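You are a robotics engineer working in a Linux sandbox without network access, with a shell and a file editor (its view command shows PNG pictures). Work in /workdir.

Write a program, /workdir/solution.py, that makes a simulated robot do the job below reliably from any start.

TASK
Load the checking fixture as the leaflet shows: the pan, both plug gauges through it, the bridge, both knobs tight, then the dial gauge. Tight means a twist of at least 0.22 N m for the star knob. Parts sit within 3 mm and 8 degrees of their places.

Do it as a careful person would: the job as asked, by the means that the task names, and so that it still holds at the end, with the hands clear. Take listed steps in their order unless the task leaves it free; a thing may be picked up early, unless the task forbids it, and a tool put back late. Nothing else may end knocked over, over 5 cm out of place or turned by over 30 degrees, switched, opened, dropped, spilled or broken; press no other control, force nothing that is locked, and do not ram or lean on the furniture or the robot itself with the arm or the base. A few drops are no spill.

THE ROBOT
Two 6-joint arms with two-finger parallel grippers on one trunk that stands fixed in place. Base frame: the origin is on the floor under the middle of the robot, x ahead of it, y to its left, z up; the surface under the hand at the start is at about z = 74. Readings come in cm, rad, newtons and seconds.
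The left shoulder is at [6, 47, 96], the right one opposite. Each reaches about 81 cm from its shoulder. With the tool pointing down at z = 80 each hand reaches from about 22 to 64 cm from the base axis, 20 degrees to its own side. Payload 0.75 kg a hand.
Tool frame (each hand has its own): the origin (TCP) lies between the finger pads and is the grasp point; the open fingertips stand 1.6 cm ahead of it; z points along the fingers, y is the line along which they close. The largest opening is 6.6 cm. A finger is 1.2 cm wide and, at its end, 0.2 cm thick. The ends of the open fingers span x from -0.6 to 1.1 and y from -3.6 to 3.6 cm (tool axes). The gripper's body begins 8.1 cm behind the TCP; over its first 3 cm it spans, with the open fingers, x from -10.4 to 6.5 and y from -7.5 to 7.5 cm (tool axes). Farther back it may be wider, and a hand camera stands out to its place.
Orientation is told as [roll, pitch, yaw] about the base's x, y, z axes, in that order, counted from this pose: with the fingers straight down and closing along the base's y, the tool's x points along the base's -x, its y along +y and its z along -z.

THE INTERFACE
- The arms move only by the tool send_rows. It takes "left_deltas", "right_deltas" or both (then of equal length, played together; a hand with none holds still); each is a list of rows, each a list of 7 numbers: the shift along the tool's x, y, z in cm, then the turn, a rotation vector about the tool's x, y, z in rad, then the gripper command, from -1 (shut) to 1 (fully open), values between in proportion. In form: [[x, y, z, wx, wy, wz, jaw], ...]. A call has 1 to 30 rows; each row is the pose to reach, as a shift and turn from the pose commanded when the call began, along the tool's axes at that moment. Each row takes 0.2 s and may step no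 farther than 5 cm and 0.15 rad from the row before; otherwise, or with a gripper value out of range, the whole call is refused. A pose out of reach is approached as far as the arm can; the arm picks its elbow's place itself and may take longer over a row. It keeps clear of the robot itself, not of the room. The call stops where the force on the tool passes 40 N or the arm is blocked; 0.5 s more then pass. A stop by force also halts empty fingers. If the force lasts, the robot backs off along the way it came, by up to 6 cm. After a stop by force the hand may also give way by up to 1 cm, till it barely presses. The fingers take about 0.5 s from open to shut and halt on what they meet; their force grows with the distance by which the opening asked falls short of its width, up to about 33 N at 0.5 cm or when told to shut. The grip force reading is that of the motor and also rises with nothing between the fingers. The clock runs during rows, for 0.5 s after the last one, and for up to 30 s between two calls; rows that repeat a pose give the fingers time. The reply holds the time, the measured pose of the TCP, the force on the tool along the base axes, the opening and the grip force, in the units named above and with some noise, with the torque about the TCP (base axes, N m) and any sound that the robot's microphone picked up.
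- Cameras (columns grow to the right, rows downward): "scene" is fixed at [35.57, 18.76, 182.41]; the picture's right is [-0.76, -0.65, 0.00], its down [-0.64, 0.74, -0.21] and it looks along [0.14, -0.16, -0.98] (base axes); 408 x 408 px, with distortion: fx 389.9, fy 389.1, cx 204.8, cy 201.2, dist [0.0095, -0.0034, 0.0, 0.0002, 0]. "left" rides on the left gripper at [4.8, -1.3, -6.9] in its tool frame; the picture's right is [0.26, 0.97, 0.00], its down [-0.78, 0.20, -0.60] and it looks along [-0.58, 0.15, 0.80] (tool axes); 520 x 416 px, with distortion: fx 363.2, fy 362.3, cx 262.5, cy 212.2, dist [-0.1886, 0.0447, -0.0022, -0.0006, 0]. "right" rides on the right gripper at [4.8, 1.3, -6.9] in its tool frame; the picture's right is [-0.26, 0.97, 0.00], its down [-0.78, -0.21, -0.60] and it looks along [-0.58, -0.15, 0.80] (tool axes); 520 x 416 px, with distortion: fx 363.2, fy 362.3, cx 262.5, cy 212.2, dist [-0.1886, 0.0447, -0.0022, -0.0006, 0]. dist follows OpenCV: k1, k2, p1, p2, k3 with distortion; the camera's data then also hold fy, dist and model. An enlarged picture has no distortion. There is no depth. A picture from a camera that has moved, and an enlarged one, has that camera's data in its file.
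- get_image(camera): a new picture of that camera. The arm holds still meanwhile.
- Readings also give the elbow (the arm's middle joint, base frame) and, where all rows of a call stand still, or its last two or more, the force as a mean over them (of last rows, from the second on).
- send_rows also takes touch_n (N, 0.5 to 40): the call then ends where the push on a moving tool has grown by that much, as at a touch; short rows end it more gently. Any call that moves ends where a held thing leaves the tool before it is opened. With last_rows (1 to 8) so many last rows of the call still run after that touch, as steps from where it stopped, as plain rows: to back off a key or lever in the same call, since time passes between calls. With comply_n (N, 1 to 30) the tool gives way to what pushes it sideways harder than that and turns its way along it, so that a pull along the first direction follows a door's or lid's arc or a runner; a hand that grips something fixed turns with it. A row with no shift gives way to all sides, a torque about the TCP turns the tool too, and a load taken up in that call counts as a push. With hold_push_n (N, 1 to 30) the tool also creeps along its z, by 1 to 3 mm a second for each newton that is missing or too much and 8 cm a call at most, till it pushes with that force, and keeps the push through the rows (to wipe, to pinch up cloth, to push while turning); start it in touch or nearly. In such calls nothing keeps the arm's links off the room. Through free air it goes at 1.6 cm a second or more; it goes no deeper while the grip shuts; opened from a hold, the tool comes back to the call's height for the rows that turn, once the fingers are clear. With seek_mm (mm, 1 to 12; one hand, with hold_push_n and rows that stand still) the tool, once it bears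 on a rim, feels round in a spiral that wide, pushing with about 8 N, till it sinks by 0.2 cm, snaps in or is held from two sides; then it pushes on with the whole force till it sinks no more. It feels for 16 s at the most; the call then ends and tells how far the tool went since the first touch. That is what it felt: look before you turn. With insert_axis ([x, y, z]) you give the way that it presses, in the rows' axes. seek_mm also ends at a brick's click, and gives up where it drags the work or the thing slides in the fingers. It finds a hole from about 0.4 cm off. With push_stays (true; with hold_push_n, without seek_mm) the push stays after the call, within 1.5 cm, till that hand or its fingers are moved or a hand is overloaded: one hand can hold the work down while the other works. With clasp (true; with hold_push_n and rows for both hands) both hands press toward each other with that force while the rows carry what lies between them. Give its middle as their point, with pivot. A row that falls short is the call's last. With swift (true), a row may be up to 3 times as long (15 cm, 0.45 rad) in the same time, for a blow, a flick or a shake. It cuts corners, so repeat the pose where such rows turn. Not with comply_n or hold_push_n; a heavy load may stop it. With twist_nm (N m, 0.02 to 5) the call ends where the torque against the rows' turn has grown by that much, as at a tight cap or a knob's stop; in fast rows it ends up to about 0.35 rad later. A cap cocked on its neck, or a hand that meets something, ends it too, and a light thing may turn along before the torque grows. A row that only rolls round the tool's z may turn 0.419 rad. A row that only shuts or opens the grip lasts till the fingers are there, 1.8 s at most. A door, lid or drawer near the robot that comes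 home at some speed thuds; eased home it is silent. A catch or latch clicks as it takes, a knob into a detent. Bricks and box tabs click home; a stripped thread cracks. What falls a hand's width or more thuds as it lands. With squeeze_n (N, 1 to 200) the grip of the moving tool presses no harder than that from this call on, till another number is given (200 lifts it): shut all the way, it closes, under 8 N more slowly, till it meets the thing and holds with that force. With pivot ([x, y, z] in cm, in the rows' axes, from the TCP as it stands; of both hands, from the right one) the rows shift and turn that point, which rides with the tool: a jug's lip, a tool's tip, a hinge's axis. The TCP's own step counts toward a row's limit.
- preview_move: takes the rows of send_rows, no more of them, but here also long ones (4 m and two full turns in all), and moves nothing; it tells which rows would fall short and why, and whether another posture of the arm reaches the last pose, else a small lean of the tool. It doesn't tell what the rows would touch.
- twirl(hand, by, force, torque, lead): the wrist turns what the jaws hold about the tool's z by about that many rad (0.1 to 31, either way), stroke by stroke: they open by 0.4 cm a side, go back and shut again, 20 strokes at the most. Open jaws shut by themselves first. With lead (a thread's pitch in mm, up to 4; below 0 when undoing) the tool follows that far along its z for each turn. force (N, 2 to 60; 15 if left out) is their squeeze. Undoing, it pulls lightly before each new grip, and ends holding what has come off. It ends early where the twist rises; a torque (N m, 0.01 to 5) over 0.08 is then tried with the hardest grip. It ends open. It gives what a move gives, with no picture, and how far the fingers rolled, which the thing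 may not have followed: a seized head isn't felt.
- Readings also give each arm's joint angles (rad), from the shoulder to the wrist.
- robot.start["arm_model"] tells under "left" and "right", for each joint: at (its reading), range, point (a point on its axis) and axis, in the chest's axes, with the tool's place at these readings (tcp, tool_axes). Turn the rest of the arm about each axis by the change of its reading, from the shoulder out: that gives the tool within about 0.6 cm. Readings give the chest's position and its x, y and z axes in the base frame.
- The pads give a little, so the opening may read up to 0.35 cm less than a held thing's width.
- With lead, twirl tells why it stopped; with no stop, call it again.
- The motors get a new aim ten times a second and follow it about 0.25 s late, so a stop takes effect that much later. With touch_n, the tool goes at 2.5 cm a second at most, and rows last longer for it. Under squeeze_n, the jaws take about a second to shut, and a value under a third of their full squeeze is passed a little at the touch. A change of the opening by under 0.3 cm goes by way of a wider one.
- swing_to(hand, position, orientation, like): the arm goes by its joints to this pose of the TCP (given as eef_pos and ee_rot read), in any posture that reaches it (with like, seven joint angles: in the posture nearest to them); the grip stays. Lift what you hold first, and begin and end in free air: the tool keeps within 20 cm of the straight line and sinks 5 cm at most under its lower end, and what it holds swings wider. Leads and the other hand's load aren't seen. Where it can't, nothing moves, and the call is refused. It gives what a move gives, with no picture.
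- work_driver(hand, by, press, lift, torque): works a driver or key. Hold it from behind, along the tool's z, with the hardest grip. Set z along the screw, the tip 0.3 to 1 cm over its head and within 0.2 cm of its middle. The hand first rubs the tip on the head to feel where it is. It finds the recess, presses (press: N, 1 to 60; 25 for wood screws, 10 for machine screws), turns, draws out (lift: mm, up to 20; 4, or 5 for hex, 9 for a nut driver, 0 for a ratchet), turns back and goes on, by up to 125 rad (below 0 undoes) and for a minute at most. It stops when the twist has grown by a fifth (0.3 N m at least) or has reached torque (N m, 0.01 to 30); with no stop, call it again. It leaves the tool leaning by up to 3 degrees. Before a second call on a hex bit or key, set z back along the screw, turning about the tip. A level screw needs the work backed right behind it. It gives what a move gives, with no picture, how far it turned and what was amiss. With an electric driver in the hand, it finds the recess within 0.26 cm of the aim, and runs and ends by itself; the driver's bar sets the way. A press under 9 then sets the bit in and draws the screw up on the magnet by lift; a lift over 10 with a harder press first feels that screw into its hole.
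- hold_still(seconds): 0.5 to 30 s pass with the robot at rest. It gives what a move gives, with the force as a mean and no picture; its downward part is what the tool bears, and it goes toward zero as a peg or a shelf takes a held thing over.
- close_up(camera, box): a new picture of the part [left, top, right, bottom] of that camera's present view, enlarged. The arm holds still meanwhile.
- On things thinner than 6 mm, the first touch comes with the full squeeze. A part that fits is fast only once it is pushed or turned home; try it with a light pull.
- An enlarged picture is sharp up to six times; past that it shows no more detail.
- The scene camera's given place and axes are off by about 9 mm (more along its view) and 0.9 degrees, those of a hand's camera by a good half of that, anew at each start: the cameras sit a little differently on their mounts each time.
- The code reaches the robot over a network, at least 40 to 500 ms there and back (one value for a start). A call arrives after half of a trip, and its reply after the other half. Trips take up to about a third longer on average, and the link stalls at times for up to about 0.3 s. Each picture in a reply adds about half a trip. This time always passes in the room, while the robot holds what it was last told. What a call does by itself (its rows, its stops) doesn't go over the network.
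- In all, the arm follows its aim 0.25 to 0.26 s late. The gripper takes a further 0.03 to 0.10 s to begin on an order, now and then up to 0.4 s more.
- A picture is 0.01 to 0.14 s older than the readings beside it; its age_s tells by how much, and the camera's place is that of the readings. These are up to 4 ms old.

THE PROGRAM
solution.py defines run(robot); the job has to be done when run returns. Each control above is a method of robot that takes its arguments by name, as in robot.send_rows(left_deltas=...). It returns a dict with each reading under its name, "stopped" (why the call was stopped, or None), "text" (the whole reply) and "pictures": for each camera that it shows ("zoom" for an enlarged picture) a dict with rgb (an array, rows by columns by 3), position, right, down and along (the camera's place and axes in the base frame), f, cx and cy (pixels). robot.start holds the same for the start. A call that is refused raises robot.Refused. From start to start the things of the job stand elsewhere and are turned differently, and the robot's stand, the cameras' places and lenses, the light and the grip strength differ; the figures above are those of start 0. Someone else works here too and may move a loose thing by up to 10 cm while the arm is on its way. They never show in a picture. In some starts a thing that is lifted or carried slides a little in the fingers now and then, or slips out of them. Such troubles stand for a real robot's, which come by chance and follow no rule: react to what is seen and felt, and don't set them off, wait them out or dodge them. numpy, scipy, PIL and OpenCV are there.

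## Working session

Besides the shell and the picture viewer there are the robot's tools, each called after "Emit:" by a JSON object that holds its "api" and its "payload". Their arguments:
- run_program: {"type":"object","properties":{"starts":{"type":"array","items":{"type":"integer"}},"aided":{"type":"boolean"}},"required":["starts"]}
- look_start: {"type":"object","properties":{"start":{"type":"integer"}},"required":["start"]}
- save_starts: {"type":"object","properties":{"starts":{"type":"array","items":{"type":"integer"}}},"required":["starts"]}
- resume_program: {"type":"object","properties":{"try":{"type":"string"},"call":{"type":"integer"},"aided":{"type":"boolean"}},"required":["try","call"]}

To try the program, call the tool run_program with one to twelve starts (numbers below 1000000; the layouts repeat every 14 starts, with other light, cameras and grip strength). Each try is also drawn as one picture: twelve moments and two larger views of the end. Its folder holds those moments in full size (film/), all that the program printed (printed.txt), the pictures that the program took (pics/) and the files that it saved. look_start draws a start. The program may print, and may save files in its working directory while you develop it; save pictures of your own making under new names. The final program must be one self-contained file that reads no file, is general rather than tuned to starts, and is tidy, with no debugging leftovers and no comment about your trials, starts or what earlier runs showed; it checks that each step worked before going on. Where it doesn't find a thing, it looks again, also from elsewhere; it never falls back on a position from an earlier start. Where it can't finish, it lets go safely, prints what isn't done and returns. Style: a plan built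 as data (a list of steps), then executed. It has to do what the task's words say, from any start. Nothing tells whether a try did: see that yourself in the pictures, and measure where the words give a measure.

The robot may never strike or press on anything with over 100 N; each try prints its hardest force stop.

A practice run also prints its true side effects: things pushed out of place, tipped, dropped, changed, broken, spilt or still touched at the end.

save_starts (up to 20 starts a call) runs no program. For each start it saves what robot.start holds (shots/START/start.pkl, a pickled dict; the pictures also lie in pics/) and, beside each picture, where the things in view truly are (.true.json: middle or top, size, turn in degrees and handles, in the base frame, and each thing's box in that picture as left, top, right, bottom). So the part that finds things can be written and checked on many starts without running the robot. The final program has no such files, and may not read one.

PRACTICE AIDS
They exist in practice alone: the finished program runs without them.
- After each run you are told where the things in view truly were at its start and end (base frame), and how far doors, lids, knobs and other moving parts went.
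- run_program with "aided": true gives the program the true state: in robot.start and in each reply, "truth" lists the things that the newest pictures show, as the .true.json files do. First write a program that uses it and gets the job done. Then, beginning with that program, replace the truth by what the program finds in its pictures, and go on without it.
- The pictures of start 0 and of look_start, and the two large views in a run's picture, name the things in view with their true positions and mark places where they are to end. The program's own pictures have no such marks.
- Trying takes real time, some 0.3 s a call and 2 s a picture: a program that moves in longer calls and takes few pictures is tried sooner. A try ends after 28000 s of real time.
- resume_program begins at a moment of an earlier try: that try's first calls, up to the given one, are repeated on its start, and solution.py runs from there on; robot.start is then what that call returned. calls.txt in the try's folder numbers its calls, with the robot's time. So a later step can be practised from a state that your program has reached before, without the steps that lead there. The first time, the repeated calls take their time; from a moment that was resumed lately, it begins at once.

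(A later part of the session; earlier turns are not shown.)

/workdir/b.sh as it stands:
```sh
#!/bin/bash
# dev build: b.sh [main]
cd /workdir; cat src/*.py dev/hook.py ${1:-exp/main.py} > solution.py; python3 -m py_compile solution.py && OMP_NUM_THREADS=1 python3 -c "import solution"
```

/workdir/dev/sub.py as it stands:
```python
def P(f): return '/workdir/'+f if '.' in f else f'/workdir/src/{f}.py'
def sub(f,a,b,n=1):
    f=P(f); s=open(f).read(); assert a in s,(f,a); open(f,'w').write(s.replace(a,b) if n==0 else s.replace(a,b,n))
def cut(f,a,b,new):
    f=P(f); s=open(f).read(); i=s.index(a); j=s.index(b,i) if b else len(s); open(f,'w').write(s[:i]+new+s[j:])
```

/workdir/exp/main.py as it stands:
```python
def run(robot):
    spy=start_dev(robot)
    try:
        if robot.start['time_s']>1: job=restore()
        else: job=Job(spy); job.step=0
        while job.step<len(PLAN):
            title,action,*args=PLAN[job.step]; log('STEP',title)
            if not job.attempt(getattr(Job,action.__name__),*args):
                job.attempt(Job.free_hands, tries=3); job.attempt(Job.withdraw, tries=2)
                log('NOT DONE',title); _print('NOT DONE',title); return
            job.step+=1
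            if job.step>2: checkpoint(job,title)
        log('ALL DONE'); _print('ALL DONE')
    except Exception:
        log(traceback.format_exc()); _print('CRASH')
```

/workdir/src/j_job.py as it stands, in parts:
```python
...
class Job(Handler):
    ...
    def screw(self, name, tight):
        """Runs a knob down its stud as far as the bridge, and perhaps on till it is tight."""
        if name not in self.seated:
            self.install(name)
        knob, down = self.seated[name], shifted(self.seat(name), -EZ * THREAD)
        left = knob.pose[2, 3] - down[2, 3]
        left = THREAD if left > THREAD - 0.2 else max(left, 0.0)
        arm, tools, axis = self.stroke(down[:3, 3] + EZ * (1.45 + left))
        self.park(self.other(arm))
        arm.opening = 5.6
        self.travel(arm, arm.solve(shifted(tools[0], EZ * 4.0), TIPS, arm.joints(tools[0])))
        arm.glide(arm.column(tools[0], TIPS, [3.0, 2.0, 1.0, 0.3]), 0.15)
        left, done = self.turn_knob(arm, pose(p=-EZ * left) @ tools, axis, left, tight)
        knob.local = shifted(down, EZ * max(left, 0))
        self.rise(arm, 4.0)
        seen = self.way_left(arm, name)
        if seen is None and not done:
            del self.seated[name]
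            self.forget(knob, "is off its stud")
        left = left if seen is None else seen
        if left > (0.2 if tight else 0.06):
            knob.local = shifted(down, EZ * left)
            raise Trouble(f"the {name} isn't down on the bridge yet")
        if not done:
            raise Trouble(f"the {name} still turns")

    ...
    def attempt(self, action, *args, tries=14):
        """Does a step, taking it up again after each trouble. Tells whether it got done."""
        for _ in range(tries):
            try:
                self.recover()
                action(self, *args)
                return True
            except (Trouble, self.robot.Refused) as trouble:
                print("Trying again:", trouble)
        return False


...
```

```bash
cd /workdir; cut -c1-220 runs/034_start229/log.txt
```

```text
[868 1856s] resumed {'time_s': 1856.3, 'left_eef_pos': [54.14, 13.0, 87.83], 'right_eef_pos': [17.45, -65.68, 101.91]} {'time_s': 1856.3, 'left_eef_pos': [54.13, 13.0, 87.83], 'right_eef_pos': [17.46, -65.69, 101.93]}
[868 1856s] stroke left 110 [0.28 0.   0.96] lean [20.2  21.96 19.87]
[872 1868s] settle 2 [-0.09 -0.35 -1.27]
[877 1875s] before opening -0.18 [([52.0, -16.6, 82.2], 132.0), ([52.0, 4.6, 82.2], 168.0)]
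[881 1882s] settle 2 [-0.71 -0.78  1.61]
[903 1909s] wring 11/25 18/24 33/24 27/25 33/25 29/25 30/25 35/25 42/25 45/25 41/25 49/25 44/27 44/29 33/29 33/27 33/23 7/21 12/21 27/21 31/21
[906 1912s] before opening -0.11 [([52.0, -16.6, 82.2], 132.0), ([52.0, 4.6, 82.2], 137.0)]
[909 1919s] settle 2 [-1.45  0.04  0.52]
[926 1940s] wring 8/25 18/23 22/24 33/24 34/25 33/27 16/24 22/18 32/15 34/13 44/15 45/15 37/13 22/0 32/-8 28/-15
[929 1943s] before opening -0.05 [([52.0, -16.6, 82.2], 132.0), ([52.0, 4.6, 82.2], 134.0)]
[934 1952s] settle 4 [ 0.58 -1.55  0.82]
[956 1980s] wring 12/31 13/30 9/25 28/24 41/25 42/30 36/31 18/30 13/29 12/29 11/25 10/23 22/21 44/23 47/25 31/29 30/30 24/30 24/30 17/29 17/25
[959 1983s] before opening -0.03 [([52.0, -16.6, 82.2], 132.0), ([52.0, 4.6, 82.2], 131.0)]
[959 1983s] turned (np.float64(-0.07200161573015752), True)  9:-32T W85:49 W64:45(w2.85) W86:47
[966 1999s] way_left left knob -0.046288495854813094 reckoned -2.886579864025407e-15
[966 1999s] True
[966 1999s] stroke right 300 [0. 0. 1.] lean [0. 0. 0.]
[972 2024s] settle 2 [-1.1   0.68  1.32]
[977 2030s] before opening -0.26 [([52.0, -16.6, 82.2], 132.0), ([52.0, 4.6, 82.2], 131.0)]
[983 2039s] settle 4 [ 0.4  -0.95 -2.06]
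[986 2043s] wring 27/21 44/21
[989 2046s] before opening 0.03 [([52.0, -16.6, 82.2], 132.0), ([52.0, 4.6, 82.2], 131.0)]
[991 2049s] settle 1 [ 0.73 -0.03 -1.31]
[995 2055s] wring 33/21 35/21 51/23
[998 2058s] before opening -0.04 [([52.0, -16.6, 82.2], 132.0), ([52.0, 4.6, 82.2], 131.0)]
[1000 2061s] settle 1 [ 1.7  -0.15 -0.01]
[1004 2066s] wring 30/21 38/21 46/23
[1007 2070s] before opening -0.10 [([52.0, -16.6, 82.2], 132.0), ([52.0, 4.6, 82.2], 131.0)]
[1007 2070s] turned (np.float64(-0.008810404318960826), True)  4:-31T W5:44 W8:51 W8:46
[1014 2082s] way_left right knob -0.0420203034879052 reckoned -2.886579864025407e-15
[1014 2082s] True
[1014 2082s] stroke left 110 [0.28 0.   0.96] lean [20.2  21.96 19.87]
[1023 2111s] settle 5 [ 0.47  0.57 -1.39]
[1028 2118s] before opening -0.13 [([52.0, -16.6, 82.2], 132.0), ([52.0, 4.6, 82.2], 131.0)]
[1034 2129s] settle 4 [ 0.38 -0.22  0.94]
[1056 2156s] wring 18/31 20/31 1/25 24/24 26/23 40/24 37/25 37/30 25/29 27/24 8/23 7/21 15/23 19/23 38/23 37/24 40/25 38/27 23/23 26/18 28/18
[1059 2159s] before opening 0.00 [([52.0, -16.6, 82.2], 132.0), ([52.0, 4.6, 82.2], 128.0)]
[1062 2166s] settle 2 [-1.77 -0.29 -0.27]
[1084 2194s] wring 7/31 19/27 18/24 16/23 14/24 23/24 38/25 36/27 21/29 25/25 24/21 30/18 7/19 11/21 10/21 26/23 30/23 36/25 11/19 25/17 28/13
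[1087 2196s] before opening 0.02 [([52.0, -16.6, 82.2], 132.0), ([52.0, 4.6, 82.2], 126.0)]
[1090 2204s] settle 2 [-0.52 -0.78  0.66]
[1112 2230s] wring 28/33 22/33 14/31 9/29 21/25 25/24 32/24 40/25 40/30 25/29 15/30 15/29 10/27 12/24 27/23 40/23 31/25 42/25 37/27 25/25 21/19
[1115 2233s] before opening 0.05 [([52.0, -16.6, 82.2], 132.0), ([52.0, 4.6, 82.2], 124.0)]
[1115 2233s] turned (np.float64(-0.08095954374815101), True)  18:-6T W85:40 W85:38 W86:42
[1122 2250s] way_left left knob -0.0604301377721328 reckoned -2.886579864025407e-15
[1122 2250s] True
```

```bash
cd /workdir && cat > /tmp/e.py <<'E'
from sub import *
sub('j_job','if left > (0.2 if tight else 0.06):','if left > 0.06:')
sub('j_job','except (Trouble, self.robot.Refused) as trouble:','except (Trouble, self.robot.Refused, ValueError) as trouble:')
E
PYTHONPATH=dev python3 /tmp/e.py; ./b.sh; cat dev/sm.sh; rm -rf runs/00* runs/01*; df -h /workdir | tail -1
```

```text
#!/bin/bash
# sm.sh RUN : summary of troubles
for d in /workdir/runs/$1_*; do echo "== $(basename $d)"; grep -E "PRINT|  ! |REJECTED|sight failed|Error|DONE$2" $d/log.txt | grep -v "stops so far: [0-9]*, the hardest at [0-9.]* N'\]$" | sed 's/PRINT Trying again: //; s/; the commanded pose.*//' | cut -c1-${W:-170} | awk '{k=$0; sub(/^\[[^]]*\]/,"",k); if(k==p){n++}else{if(n)print "   x"n+1; n=0; print}; p=k} END{if(n)print "   x"n+1}' | head -${H:-14}; done
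/dev/vda        252G  4.0G   78G   5% /
```

Emit:
{"api": "run_program", "payload": {"starts": [235,236,237,238,239,240,241,242,243,244,245,246], "aided": true}}

```text
start 235: the program ran to its end; ended at 1181 s after 710 calls; force stops 0; side effects: none; picture: runs/035_start235/film.png
truly, at the start (base frame, cm): cover pan middle [37.3, 15.4, 75.4], turned -4.0 degrees; round plug gauge middle [38.9, -21.0, 76.2], turned 65.0 degrees; square plug gauge middle [64.2, -23.7, 76.2], turned 2.0 degrees; clamp bridge middle [42.7, -3.5, 74.6], turned 9.0 degrees; dial gauge middle [45.7, -43.7, 76.1], turned -91.0 degrees; star knob middle [48.2, -53.6, 76.6], turned 90.0 degrees; star knob middle [41.2, -33.4, 75.0], turned -148.0 degrees
truly, at the end (base frame, cm): cover pan middle [52.0, -21.0, 78.6], turned -90.0 degrees; round plug gauge middle [49.2, -16.5, 78.4], turned 33.0 degrees; square plug gauge middle [54.8, -25.5, 78.4], turned 0.0 degrees; clamp bridge middle [52.0, -21.0, 80.6], turned 90.0 degrees; dial gauge middle [52.1, -21.0, 80.4], turned -43.0 degrees; star knob middle [52.0, -10.4, 82.2], turned -117.0 degrees; star knob middle [52.0, -31.6, 82.2], turned 126.0 degrees
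ALL DONE

start 236: the program ran to its end; ended at 1300 s after 779 calls; force stops 0; side effects: none; picture: runs/035_start236/film.png
truly, at the start (base frame, cm): cover pan middle [40.8, 25.6, 75.4], turned -45.0 degrees; round plug gauge middle [38.9, -0.7, 76.2], turned 74.0 degrees; square plug gauge middle [41.9, -31.8, 76.2], turned -96.0 degrees; clamp bridge middle [55.6, 32.7, 74.6], turned -101.0 degrees; dial gauge middle [61.2, -9.6, 76.3], turned -92.0 degrees; star knob middle [58.7, -44.5, 75.0], turned -127.0 degrees; star knob middle [41.6, -13.0, 75.0], turned 124.0 degrees
truly, at the end (base frame, cm): cover pan middle [52.0, -1.0, 78.6], turned -90.0 degrees; round plug gauge middle [49.2, 3.5, 78.4], turned 114.0 degrees; square plug gauge middle [54.8, -5.5, 78.4], turned 91.0 degrees; clamp bridge middle [52.1, -1.0, 80.6], turned 90.0 degrees; dial gauge middle [52.1, -1.1, 80.4], turned 114.0 degrees; star knob middle [52.0, 9.6, 82.2], turned 7.0 degrees; star knob middle [52.0, -11.6, 82.2], turned 82.0 degrees
ALL DONE

start 237: the program ran to its end; ended at 1869 s after 1011 calls; force stops 0; side effects: none; picture: runs/035_start237/film.png
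truly, at the start (base frame, cm): cover pan middle [43.8, 27.4, 75.4], turned 112.0 degrees; round plug gauge middle [47.2, 8.8, 76.2], turned 146.0 degrees; square plug gauge middle [41.5, -5.4, 76.2], turned 8.0 degrees; clamp bridge middle [64.3, 40.0, 74.6], turned 59.0 degrees; dial gauge middle [58.4, -34.9, 76.1], turned -117.0 degrees; star knob middle [59.7, -23.9, 76.6], turned -73.0 degrees; star knob middle [68.7, -32.8, 75.0], turned -87.0 degrees
truly, at the end (base frame, cm): cover pan middle [57.1, 4.0, 78.6], turned -90.0 degrees; round plug gauge middle [54.2, 8.5, 78.4], turned -122.0 degrees; square plug gauge middle [59.8, -0.5, 78.4], turned 0.0 degrees; clamp bridge middle [57.1, 4.0, 80.6], turned -90.0 degrees; dial gauge middle [57.0, 4.0, 80.4], turned 155.0 degrees; star knob middle [57.0, 14.6, 82.2], turned 71.0 degrees; star knob middle [57.0, -6.6, 82.2], turned 156.0 degrees
ALL DONE

start 238: the program ran to its end; ended at 1899 s after 956 calls; force stops 0; side effects: none; picture: runs/035_start238/film.png
truly, at the start (base frame, cm): cover pan middle [38.1, 19.7, 75.4], turned 51.0 degrees; round plug gauge middle [38.4, -17.1, 76.2], turned -150.0 degrees; square plug gauge middle [71.6, -21.3, 76.2], turned -119.0 degrees; clamp bridge middle [62.3, 34.4, 74.6], turned 80.0 degrees; dial gauge middle [59.0, -28.3, 77.7], turned 121.0 degrees; star knob middle [48.2, -31.8, 75.0], turned -22.0 degrees; star knob middle [48.8, -17.2, 75.0], turned -9.0 degrees
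truly, at the end (base frame, cm): cover pan middle [57.0, 4.0, 78.6], turned -90.0 degrees; round plug gauge middle [54.2, 8.5, 78.4], turned -91.0 degrees; square plug gauge middle [59.8, -0.5, 78.4], turned -91.0 degrees; clamp bridge middle [57.0, 4.0, 80.6], turned 90.0 degrees; dial gauge middle [57.1, 4.0, 80.4], turned -101.0 degrees; star knob middle [57.0, 14.6, 82.2], turned 147.0 degrees; star knob middle [57.0, -6.6, 82.2], turned -67.0 degrees
ALL DONE

start 239: the program ran to its end; ended at 1227 s after 765 calls; force stops 0; side effects: none; picture: runs/035_start239/film.png
truly, at the start (base frame, cm): cover pan middle [45.4, 20.8, 75.4], turned -18.0 degrees; round plug gauge middle [40.7, 4.5, 76.2], turned -67.0 degrees; square plug gauge middle [55.7, -16.0, 76.2], turned 92.0 degrees; clamp bridge middle [55.2, 34.4, 74.6], turned -162.0 degrees; dial gauge middle [43.9, -18.1, 75.3], turned -105.0 degrees; star knob middle [43.1, -29.1, 75.0], turned 146.0 degrees; star knob middle [52.5, -27.4, 76.6], turned -158.0 degrees
truly, at the end (base frame, cm): cover pan middle [52.0, -1.0, 78.6], turned -90.0 degrees; round plug gauge middle [49.2, 3.5, 78.4], turned 26.0 degrees; square plug gauge middle [54.8, -5.5, 78.4], turned 0.0 degrees; clamp bridge middle [52.1, -1.1, 80.6], turned 90.0 degrees; dial gauge middle [52.1, -1.0, 80.4], turned 133.0 degrees; star knob middle [52.0, 9.6, 82.2], turned -73.0 degrees; star knob middle [52.0, -11.6, 82.2], turned 179.0 degrees
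ALL DONE

start 240: the program ran to its end; ended at 1696 s after 1044 calls; force stops 0; side effects: none; picture: runs/035_start240/film.png
truly, at the start (base frame, cm): cover pan middle [36.1, 15.0, 75.4], turned 77.0 degrees; round plug gauge middle [43.2, -28.3, 76.2], turned -104.0 degrees; square plug gauge middle [38.9, -34.8, 76.2], turned -29.0 degrees; clamp bridge middle [61.0, 29.8, 74.6], turned 7.0 degrees; dial gauge middle [56.0, -24.8, 76.1], turned -41.0 degrees; star knob middle [51.2, -33.7, 76.6], turned 4.0 degrees; star knob middle [61.4, -41.7, 75.6], turned 94.0 degrees
truly, at the end (base frame, cm): cover pan middle [52.0, -6.0, 78.6], turned -90.0 degrees; round plug gauge middle [49.2, -1.5, 78.4], turned 51.0 degrees; square plug gauge middle [54.8, -10.5, 78.4], turned 180.0 degrees; clamp bridge middle [52.0, -6.0, 80.6], turned 90.0 degrees; dial gauge middle [52.1, -6.0, 80.4], turned 138.0 degrees; star knob middle [52.0, 4.6, 82.2], turned 140.0 degrees; star knob middle [52.0, -16.6, 82.2], turned -56.0 degrees
ALL DONE

start 241: the program ran to its end; ended at 1830 s after 912 calls; force stops 0; side effects: none; picture: runs/035_start241/film.png
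truly, at the start (base frame, cm): cover pan middle [37.3, 26.8, 75.4], turned 137.0 degrees; round plug gauge middle [63.1, -28.0, 76.2], turned 139.0 degrees; square plug gauge middle [34.5, -34.6, 76.2], turned -139.0 degrees; clamp bridge middle [45.7, 13.8, 74.6], turned -177.0 degrees; dial gauge middle [45.3, -20.9, 76.3], turned -162.0 degrees; star knob middle [63.0, -43.5, 75.0], turned 54.0 degrees; star knob middle [50.4, -35.4, 76.6], turned 90.0 degrees
truly, at the end (base frame, cm): cover pan middle [52.0, -6.0, 78.6], turned -90.0 degrees; round plug gauge middle [49.2, -1.5, 78.4], turned 154.0 degrees; square plug gauge middle [54.8, -10.5, 78.4], turned 90.0 degrees; clamp bridge middle [52.0, -6.0, 80.6], turned 90.0 degrees; dial gauge middle [52.0, -6.0, 80.4], turned 160.0 degrees; star knob middle [52.0, -16.6, 82.2], turned 10.0 degrees; star knob middle [52.0, 4.6, 82.2], turned -124.0 degrees
ALL DONE

start 242: the program ran to its end; ended at 1263 s after 737 calls; force stops 0; side effects: none; picture: runs/035_start242/film.png
truly, at the start (base frame, cm): cover pan middle [44.0, 24.3, 75.4], turned 67.0 degrees; round plug gauge middle [36.4, 3.1, 76.2], turned -119.0 degrees; square plug gauge middle [44.7, -30.1, 76.2], turned -124.0 degrees; clamp bridge middle [57.9, 28.8, 74.6], turned -84.0 degrees; dial gauge middle [42.1, -14.8, 75.3], turned -35.0 degrees; star knob middle [61.7, -0.4, 75.2], turned -82.0 degrees; star knob middle [62.0, -33.0, 75.0], turned -145.0 degrees
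truly, at the end (base frame, cm): cover pan middle [52.0, -1.0, 78.6], turned -90.0 degrees; round plug gauge middle [49.2, 3.5, 78.4], turned -106.0 degrees; square plug gauge middle [54.8, -5.5, 78.4], turned -90.0 degrees; clamp bridge middle [52.0, -1.0, 80.6], turned -90.0 degrees; dial gauge middle [52.0, -0.9, 80.4], turned 155.0 degrees; star knob middle [52.0, 9.6, 82.2], turned -15.0 degrees; star knob middle [52.0, -11.6, 82.2], turned 166.0 degrees
ALL DONE

start 243: the program ran to its end; ended at 1863 s after 1118 calls; force stops 0; side effects: none; picture: runs/035_start243/film.png
truly, at the start (base frame, cm): cover pan middle [47.9, 23.6, 75.4], turned 60.0 degrees; round plug gauge middle [62.6, -32.8, 74.9], turned 95.0 degrees; square plug gauge middle [67.2, -25.0, 76.2], turned -20.0 degrees; clamp bridge middle [64.6, 9.3, 74.6], turned 84.0 degrees; dial gauge middle [39.5, -23.7, 75.3], turned 134.0 degrees; star knob middle [53.1, -34.0, 76.6], turned 133.0 degrees; star knob middle [47.2, -45.4, 75.2], turned -7.0 degrees
truly, at the end (base frame, cm): cover pan middle [52.0, -6.0, 78.6], turned -90.0 degrees; round plug gauge middle [49.2, -1.5, 78.4], turned 15.0 degrees; square plug gauge middle [54.8, -10.5, 78.4], turned 0.0 degrees; clamp bridge middle [52.0, -6.0, 80.6], turned -90.0 degrees; dial gauge middle [52.0, -6.0, 80.4], turned -100.0 degrees; star knob middle [52.0, -16.6, 82.2], turned 105.0 degrees; star knob middle [52.0, 4.6, 82.2], turned 134.0 degrees
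ALL DONE

start 244: the program ran to its end; ended at 1871 s after 1014 calls; force stops 0; side effects: none; picture: runs/035_start244/film.png
truly, at the start (base frame, cm): cover pan middle [44.1, 24.8, 75.4], turned 85.0 degrees; round plug gauge middle [34.1, -26.4, 76.2], turned -8.0 degrees; square plug gauge middle [38.0, -13.9, 76.2], turned -46.0 degrees; clamp bridge middle [59.3, 33.7, 74.6], turned -105.0 degrees; dial gauge middle [59.4, -27.3, 76.1], turned 75.0 degrees; star knob middle [66.4, -32.3, 75.0], turned -87.0 degrees; star knob middle [68.2, -20.0, 75.0], turned -88.0 degrees
truly, at the end (base frame, cm): cover pan middle [52.0, -1.0, 78.6], turned -90.0 degrees; round plug gauge middle [49.2, 3.5, 78.4], turned 56.0 degrees; square plug gauge middle [54.8, -5.5, 78.4], turned 0.0 degrees; clamp bridge middle [52.1, -1.1, 80.6], turned 90.0 degrees; dial gauge middle [52.1, -1.0, 80.4], turned -106.0 degrees; star knob middle [52.0, 9.6, 82.2], turned 126.0 degrees; star knob middle [52.0, -11.6, 82.2], turned 154.0 degrees
ALL DONE

start 245: the program ran to its end; ended at 1583 s after 918 calls; force stops 0; side effects: none; picture: runs/035_start245/film.png
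truly, at the start (base frame, cm): 
truly, at the end (base frame, cm): cover pan middle [52.0, -1.0, 78.6], turned -90.0 degrees; round plug gauge middle [49.2, 3.5, 78.4], turned -171.0 degrees; square plug gauge middle [54.8, -5.5, 78.4], turned 90.0 degrees; clamp bridge middle [52.0, -1.0, 80.6], turned -90.0 degrees; dial gauge middle [52.0, -1.0, 80.4], turned -144.0 degrees; star knob middle [52.0, 9.6, 82.2], turned -113.0 degrees; star knob middle [52.0, -11.6, 82.2], turned -158.0 degrees
ALL DONE

start 246: the program ran to its end; ended at 1246 s after 739 calls; force stops 0; side effects: none; picture: runs/035_start246/film.png
truly, at the start (base frame, cm): cover pan middle [44.3, 31.7, 75.4], turned 100.0 degrees; round plug gauge middle [47.3, -16.2, 76.2], turned -116.0 degrees; square plug gauge middle [64.2, -30.0, 76.2], turned 85.0 degrees; clamp bridge middle [63.7, 38.2, 74.6], turned -39.0 degrees; dial gauge middle [37.6, -31.2, 75.3], turned -171.0 degrees; star knob middle [62.3, -21.9, 75.0], turned -42.0 degrees; star knob middle [51.3, -32.1, 76.6], turned -155.0 degrees
truly, at the end (base frame, cm): cover pan middle [52.0, -1.0, 78.6], turned -90.0 degrees; round plug gauge middle [49.2, 3.5, 78.4], turned -76.0 degrees; square plug gauge middle [54.8, -5.5, 78.4], turned 0.0 degrees; clamp bridge middle [52.0, -1.0, 80.6], turned -90.0 degrees; dial gauge middle [52.0, -1.0, 80.4], turned 94.0 degrees; star knob middle [52.0, -11.6, 82.2], turned -107.0 degrees; star knob middle [52.0, 9.6, 82.2], turned -25.0 degrees
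ALL DONE
```

```bash
cd /workdir; dev/sm.sh 035; grep -h "turned (np" runs/035*/log.txt | sed 's/np.float64//' | awk '{printf "%s %s %.7s ...", $1,$2,$4; for(i=NF-5>6?NF-5:6;i<=NF;i++) printf " %s",$i; print ""}'
```

```text
== 035_start235
[710 1181s] ALL DONE
== 035_start236
[779 1300s] ALL DONE
== 035_start237
[272 521s] gauge S bridge [61.68 40.09 78.72] tilt 0.8 score 0.29 change REJECTED
[1011 1869s] ALL DONE
== 035_start238
[88 221s] the pan has moved
[956 1899s] ALL DONE
== 035_start239
[224 380s] gauge S square [ 54.87 -17.47  80.57] tilt 1.4 score 0.30 change REJECTED
[461 753s] the star knob has moved
[765 1227s] ALL DONE
== 035_start240
[905 1453s]   ! send_rows stopped in row 9 (right hand): the held thing left the tool
[905 1453s] the right arm was stopped on its way
[1044 1696s] ALL DONE
== 035_start241
[287 605s] gauge S bridge [26.7   4.2  79.38] tilt 0.2 score 0.21 change REJECTED
[912 1830s] ALL DONE
== 035_start242
[737 1263s] ALL DONE
== 035_start243
[120 265s] the bridge was hemmed in
   x2
[157 343s] the pan has moved
   x9
[1118 1863s] ALL DONE
== 035_start244
[329 596s]   ! send_rows stopped in row 8 (left hand): the held thing left the tool
[329 596s] the left arm was stopped on its way
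[349 630s]   ! send_rows stopped in row 8 (left hand): the held thing left the tool
[349 630s] the left arm was stopped on its way
[374 671s]   ! send_rows stopped in row 10 (left hand): the held thing left the tool
[374 671s] the left arm was stopped on its way
[408 743s] gauge W bridge [51.44  0.57 87.25] tilt 0.8 score 0.26 change REJECTED
[887 1645s]   ! send_rows stopped in row 8 (right hand): the held thing left the tool
[887 1645s] the right arm was stopped on its way
[1014 1870s] ALL DONE
== 035_start245
[124 230s] the bridge was hemmed in
   x2
[161 333s]   ! send_rows stopped in row 8 (right hand): the held thing left the tool
[161 333s] the right arm was stopped on its way
[448 772s]   ! send_rows stopped in row 8 (left hand): the held thing left the tool
[448 772s] the left arm was stopped on its way
[465 820s] the star knob has moved
[918 1583s] ALL DONE
== 035_start246
[461 782s] the star knob has moved
[739 1246s] ALL DONE
[437 731s] ((0.000 ... 299:2 299:5 299:8 300:5 299:3 219:8
[579 984s] ((-0.08 ... 128:12 128:8 91:-26T W2:45 W2:42 W2:40
[630 1057s] ((-0.04 ... 92:-25T W9:40 W19:42 W5:42
[467 790s] ((0.000 ... 299:7 299:-0 299:2 299:4 299:6 219:9
[633 1055s] ((-0.08 ... 128:4 128:3 69:-29T W8:46 W5:47 W8:51
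[703 1156s] ((-0.05 ... 99:-31T W19:41 W22:44 W29:40
[470 898s] ((0.000 ... 299:5 299:5 299:6 299:7 299:3 220:13
[860 1614s] ((-0.12 ... 109:21 109:21 66:-15T W98:58 W88:65 W99:47
[929 1732s] ((-0.02 ... 19:-29T W40:41 W2:43 W5:44
[471 942s] ((0.000 ... 299:5 300:5 299:6 299:9 299:10 220:7
[793 1607s] ((-0.16 ... 131:24 132:10 128:-19T W98:54 W97:51 W97:57
[848 1702s] ((-0.02 ... 14:-22T W46:40 W2:43 W2:44
[441 714s] ((0.000 ... 299:5 299:8 299:3 299:5 299:6 219:12
[630 1025s] ((-0.08 ... 128:4 128:7 63:-18T W2:43 W5:46 W1:45
[688 1113s] ((-0.03 ... 96:-29T W15:41 W1:41 W1:42
[568 959s] ((0.000 ... 128:14 128:10 128:12 129:14 128:5 63:16
[773 1276s] ((-0.09 ... 128:4 128:6 71:-28T W12:45 W12:46 W15:47
[878 1404s] ((-0.10 ... 110:-20T W85:47 W81:53(w2.85) W85:49
[568 1205s] ((8.713 ... 138:24 138:27 139:26 140:20 139:24 135:20
[727 1523s] ((-0.08 ... 127:4 127:27 7:-27T W1:42 W1:41 W5:46
[806 1655s] ((-0.07 ... 101:-18T W82:47 W42:59 W11:58
[448 777s] ((0.000 ... 299:8 299:-0 299:9 300:3 300:6 218:4
[612 1055s] ((-0.09 ... 128:3 128:6 89:-32T W8:52 W12:53 W12:43
[671 1148s] ((-0.05 ... 86:-12T W23:42 W23:41 W19:44
[791 1365s] ((0.000 ... 129:13 128:13 128:6 128:17 129:9 58:12
[946 1624s] ((-0.07 ... 128:2 128:5 55:-30T W2:41 W5:45 W5:42
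[1050 1758s] ((-0.10 ... 105:-16T W85:48 W85:49 W85:51
[603 1104s] ((0.000 ... 299:5 299:6 299:5 299:7 299:4 219:11
[806 1490s] ((-0.10 ... 128:5 128:6 70:-18T W15:41 W19:46 W25:51
[858 1584s] ((-0.04 ... 90:-24T W22:41 W5:40 W5:46
[580 1014s] ((0.000 ... 299:4 299:2 299:8 299:7 300:-1 220:11
[789 1377s] ((-0.08 ... 128:6 128:5 68:-26T W5:45 W5:46 W5:40
[839 1458s] ((-0.04 ... 98:-23T W19:44 W26:44 W2:44
[441 741s] ((0.000 ... 299:7 299:9 299:6 299:7 299:6 220:8
[619 1048s] ((-0.09 ... 128:6 128:5 80:-19T W12:44 W12:42 W12:43
[666 1129s] ((-0.04 ... 104:-27T W25:41 W2:42 W2:41
```

View /workdir/runs/035_start244/film.png

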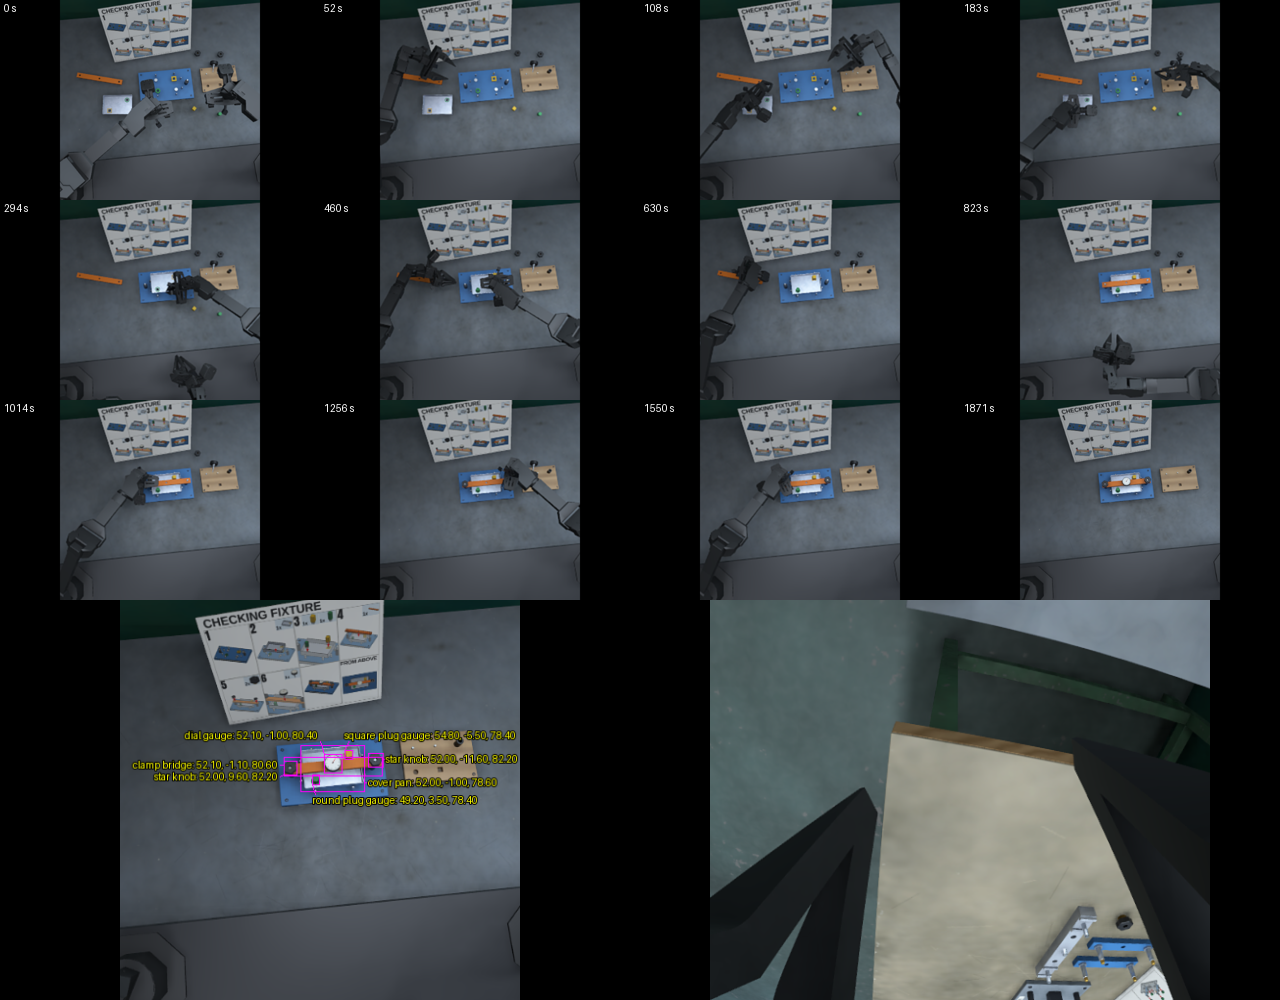

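```bash
cd /workdir && awk -F'[][ ]' '$2>=140 && $2<=300' runs/035_start243/log.txt | grep -v "settle\|trim" | cut -c1-190 | head -70; ls runs/035_start243/dbg | grep FAIL
```

```text
[144 314s] PRINT Trying again: the bridge was hemmed in
[144 314s] route pan 2.1 l@s0(43,26) lean0 a0 o1.8 c0.1 > l@14(27,0) lean0 a0 o1.8 c0.0 > r@14(28,-10) lean24 a24 o1.8 c0.3 > r@0(45,-7) lean24 a24 o1.8 c0.4
[144 314s] route round  2.8 r@s143(53,-59) lean53 a30 o1.8 c1.7 > r@0(47,-2) lean30 a30 o1.2 c1.1
[144 314s] route square 1.4 r@s0(65,-26) lean30 a30 o1.8 c0.4 > r@0(53,-11) lean30 a30 o1.2 c1.0
[144 314s] route bridge 1.8 l@s0(59,17) lean30 a30 o1.8 c0.2 > l@6(27,-4) lean30 a30 o1.8 c0.2 > r@6(27,-4) lean18 a18 o1.8 c0.0 > r@0(50,-7) lean18 a18 o1.8 c0.2
[144 314s] route star k 0.8 r@s0(45,-47) lean15 a30 o1.8 c0.3 > r@0(50,4) lean30 a30 o1.8 c0.5
[144 314s] route star k 0.8 r@s0(52,-35) lean29 a30 o1.8 c0.2 > r@0(50,3) lean30 a30 o1.8 c0.6
[144 314s] route star k 0.0 r@s0(51,-35) lean1 a0 o1.8 c0.0 > r@0(50,-17) lean0 a0 o1.8 c0.0
[144 314s] route dial g 1.3 r@s0(36,-25) lean16 a50 o1.8 c0.6 > r@0(49,-6) lean50 a50 o1.8 c0.7
[144 314s] route round  3.0 r@s49(53,-58) lean44 a40 o1.8 c1.2 > r@40(53,-57) lean40 a40 o1.8 c0.2 > r@40(53,-57) lean20 a20 o1.8 c0.1 > r@0(48,-2) lean20 a20 o1.8 c0.0
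[145 320s] CHECKPOINT get all parts within reach
[145 320s] STEP seat the pan
[145 320s] route pan 2.1 l@s0(43,26) lean0 a0 o1.8 c0.1 > l@14(27,0) lean0 a0 o1.8 c0.0 > r@14(28,-10) lean24 a24 o1.8 c0.3 > r@0(45,-7) lean24 a24 o1.8 c0.4
[151 332s] inspect left pan [46.59 23.   75.4 ] tilt 0.0 moved [-0.04 -0.05 -0.  ] low -0.00 score 0.58
[151 332s] route pan 2.1 l@s0(43,26) lean0 a0 o1.8 c0.1 > l@14(27,0) lean0 a0 o1.8 c0.0 > r@14(28,-10) lean24 a24 o1.8 c0.3 > r@0(45,-7) lean24 a24 o1.8 c0.4
[157 343s] fail check_unmoved pan [46.59 23.   75.4 ] tilt 0.0 0.13776161728152964
[157 343s] PRINT Trying again: the pan has moved
[159 343s] find pan pan [46.63 23.04 75.4 ] tilt 0.0
[159 343s] route pan 2.1 l@s0(43,26) lean0 a0 o1.8 c0.1 > l@14(27,0) lean0 a0 o1.8 c0.0 > r@14(28,-10) lean24 a24 o1.8 c0.3 > r@0(45,-7) lean24 a24 o1.8 c0.4
[165 352s] inspect left pan [46.58 23.02 75.4 ] tilt 0.0 moved [-0.04 -0.02 -0.  ] low -0.00 score 0.51
[165 352s] route pan 2.1 l@s0(43,26) lean0 a0 o1.8 c0.1 > l@14(27,0) lean0 a0 o1.8 c0.0 > r@14(28,-10) lean24 a24 o1.8 c0.3 > r@0(45,-7) lean24 a24 o1.8 c0.4
[171 363s] fail check_unmoved pan [46.58 23.02 75.4 ] tilt 0.0 0.14121339225643142
[171 363s] PRINT Trying again: the pan has moved
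[173 363s] find pan pan [46.62 23.05 75.4 ] tilt 0.0
[173 363s] route pan 2.1 l@s0(43,26) lean0 a0 o1.8 c0.1 > l@14(27,0) lean0 a0 o1.8 c0.0 > r@14(28,-10) lean24 a24 o1.8 c0.3 > r@0(45,-7) lean24 a24 o1.8 c0.4
[179 373s] inspect left pan [46.57 23.02 75.4 ] tilt 0.0 moved [-0.05 -0.03 -0.  ] low -0.00 score 0.58
[179 373s] route pan 2.1 l@s0(43,26) lean0 a0 o1.8 c0.1 > l@14(27,0) lean0 a0 o1.8 c0.0 > r@14(28,-10) lean24 a24 o1.8 c0.3 > r@0(45,-7) lean24 a24 o1.8 c0.4
[185 385s] fail check_unmoved pan [46.57 23.02 75.4 ] tilt 0.0 0.035473838145668846
[185 385s] PRINT Trying again: the pan has moved
[187 385s] find pan pan [46.62 23.05 75.4 ] tilt 0.0
[187 385s] route pan 2.1 l@s0(43,26) lean0 a0 o1.8 c0.1 > l@14(27,0) lean0 a0 o1.8 c0.0 > r@14(28,-10) lean24 a24 o1.8 c0.3 > r@0(45,-7) lean24 a24 o1.8 c0.4
[193 394s] inspect left pan [46.57 23.03 75.4 ] tilt 0.0 moved [-0.06 -0.02 -0.  ] low -0.00 score 0.58
[193 394s] route pan 2.1 l@s0(43,26) lean0 a0 o1.8 c0.1 > l@14(27,0) lean0 a0 o1.8 c0.0 > r@14(28,-10) lean24 a24 o1.8 c0.3 > r@0(45,-7) lean24 a24 o1.8 c0.4
[199 406s] fail check_unmoved pan [46.57 23.03 75.4 ] tilt 0.0 0.15759705826364256
[199 406s] PRINT Trying again: the pan has moved
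[201 406s] find pan pan [46.62 23.05 75.4 ] tilt 0.0
[201 406s] route pan 2.1 l@s0(43,26) lean0 a0 o1.8 c0.1 > l@14(27,0) lean0 a0 o1.8 c0.0 > r@14(28,-10) lean24 a24 o1.8 c0.3 > r@0(45,-7) lean24 a24 o1.8 c0.4
[207 416s] inspect left pan [46.57 23.   75.4 ] tilt 0.0 moved [-0.05 -0.05 -0.  ] low -0.00 score 0.58
[207 416s] route pan 2.1 l@s0(43,26) lean0 a0 o1.8 c0.1 > l@14(27,0) lean0 a0 o1.8 c0.0 > r@14(28,-10) lean24 a24 o1.8 c0.3 > r@0(45,-7) lean24 a24 o1.8 c0.4
[213 426s] fail check_unmoved pan [46.57 23.   75.4 ] tilt 0.0 0.13682260886360742
[213 426s] PRINT Trying again: the pan has moved
[215 426s] find pan pan [46.62 23.05 75.4 ] tilt 0.0
[215 426s] route pan 2.1 l@s0(43,26) lean0 a0 o1.8 c0.1 > l@14(27,0) lean0 a0 o1.8 c0.0 > r@14(28,-10) lean24 a24 o1.8 c0.3 > r@0(45,-7) lean24 a24 o1.8 c0.4
[221 436s] inspect left pan [46.58 23.03 75.4 ] tilt 0.0 moved [-0.04 -0.02 -0.  ] low -0.00 score 0.58
[221 436s] route pan 2.1 l@s0(43,26) lean0 a0 o1.8 c0.1 > l@14(27,0) lean0 a0 o1.8 c0.0 > r@14(28,-10) lean24 a24 o1.8 c0.3 > r@0(45,-7) lean24 a24 o1.8 c0.4
[227 447s] fail check_unmoved pan [46.58 23.03 75.4 ] tilt 0.0 0.1392232085026705
[227 447s] PRINT Trying again: the pan has moved
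[229 447s] find pan pan [46.62 23.05 75.4 ] tilt 0.0
[229 447s] route pan 2.1 l@s0(43,26) lean0 a0 o1.8 c0.1 > l@14(27,0) lean0 a0 o1.8 c0.0 > r@14(28,-10) lean24 a24 o1.8 c0.3 > r@0(45,-7) lean24 a24 o1.8 c0.4
[235 457s] inspect left pan [46.58 23.01 75.4 ] tilt 0.0 moved [-0.04 -0.04 -0.  ] low -0.00 score 0.54
[235 457s] route pan 2.1 l@s0(43,26) lean0 a0 o1.8 c0.1 > l@14(27,0) lean0 a0 o1.8 c0.0 > r@14(28,-10) lean24 a24 o1.8 c0.3 > r@0(45,-7) lean24 a24 o1.8 c0.4
[241 468s] fail check_unmoved pan [46.58 23.01 75.4 ] tilt 0.0 0.1336795379504844
[241 468s] PRINT Trying again: the pan has moved
[243 468s] find pan pan [46.63 23.04 75.4 ] tilt 0.0
[243 468s] route pan 2.1 l@s0(43,26) lean0 a0 o1.8 c0.1 > l@14(27,0) lean0 a0 o1.8 c0.0 > r@14(28,-10) lean24 a24 o1.8 c0.3 > r@0(45,-7) lean24 a24 o1.8 c0.4
[249 478s] inspect left pan [46.58 23.03 75.4 ] tilt 0.0 moved [-0.04 -0.01 -0.  ] low -0.00 score 0.56
[249 478s] route pan 2.1 l@s0(43,26) lean0 a0 o1.8 c0.1 > l@14(27,0) lean0 a0 o1.8 c0.0 > r@14(28,-10) lean24 a24 o1.8 c0.3 > r@0(45,-7) lean24 a24 o1.8 c0.4
[255 489s] fail check_unmoved pan [46.58 23.03 75.4 ] tilt 0.0 0.15611454247663104
[255 489s] PRINT Trying again: the pan has moved
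[257 489s] find pan pan [46.62 23.05 75.4 ] tilt 0.0
[257 489s] route pan 2.1 l@s0(43,26) lean0 a0 o1.8 c0.1 > l@14(27,0) lean0 a0 o1.8 c0.0 > r@14(28,-10) lean24 a24 o1.8 c0.3 > r@0(45,-7) lean24 a24 o1.8 c0.4
[263 499s] inspect left pan [46.57 23.04 75.4 ] tilt 0.0 moved [-0.05 -0.   -0.  ] low -0.00 score 0.56
[263 499s] route pan 2.1 l@s0(43,26) lean0 a0 o1.8 c0.1 > l@14(27,0) lean0 a0 o1.8 c0.0 > r@14(28,-10) lean24 a24 o1.8 c0.3 > r@0(45,-7) lean24 a24 o1.8 c0.4
[269 510s] fail check_unmoved pan [46.57 23.04 75.4 ] tilt 0.0 0.17302881011148502
[269 510s] PRINT Trying again: the pan has moved
[271 510s] find pan pan [46.62 23.04 75.4 ] tilt 0.0
[271 510s] route pan 2.1 l@s0(43,26) lean0 a0 o1.8 c0.1 > l@14(27,0) lean0 a0 o1.8 c0.0 > r@14(28,-10) lean24 a24 o1.8 c0.3 > r@0(45,-7) lean24 a24 o1.8 c0.4
[277 520s] inspect left pan [46.56 23.03 75.4 ] tilt 0.0 moved [-0.06 -0.01 -0.  ] low -0.00 score 0.56
[277 520s] route pan 2.1 l@s0(43,26) lean0 a0 o1.8 c0.1 > l@14(27,0) lean0 a0 o1.8 c0.0 > r@14(28,-10) lean24 a24 o1.8 c0.3 > r@0(45,-7) lean24 a24 o1.8 c0.4
[291 540s] gauge S pan [46.37 23.28 79.54] tilt 1.3 score 0.61 change [-0.87 -0.37 -0.07]mm [-1.14 -0.11 -0.28]deg
0157_FAILcheck_unmoved.jpg
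0171_FAILcheck_unmoved.jpg
0185_FAILcheck_unmoved.jpg
0199_FAILcheck_unmoved.jpg
0213_FAILcheck_unmoved.jpg
0227_FAILcheck_unmoved.jpg
0241_FAILcheck_unmoved.jpg
0255_FAILcheck_unmoved.jpg
0269_FAILcheck_unmoved.jpg
```

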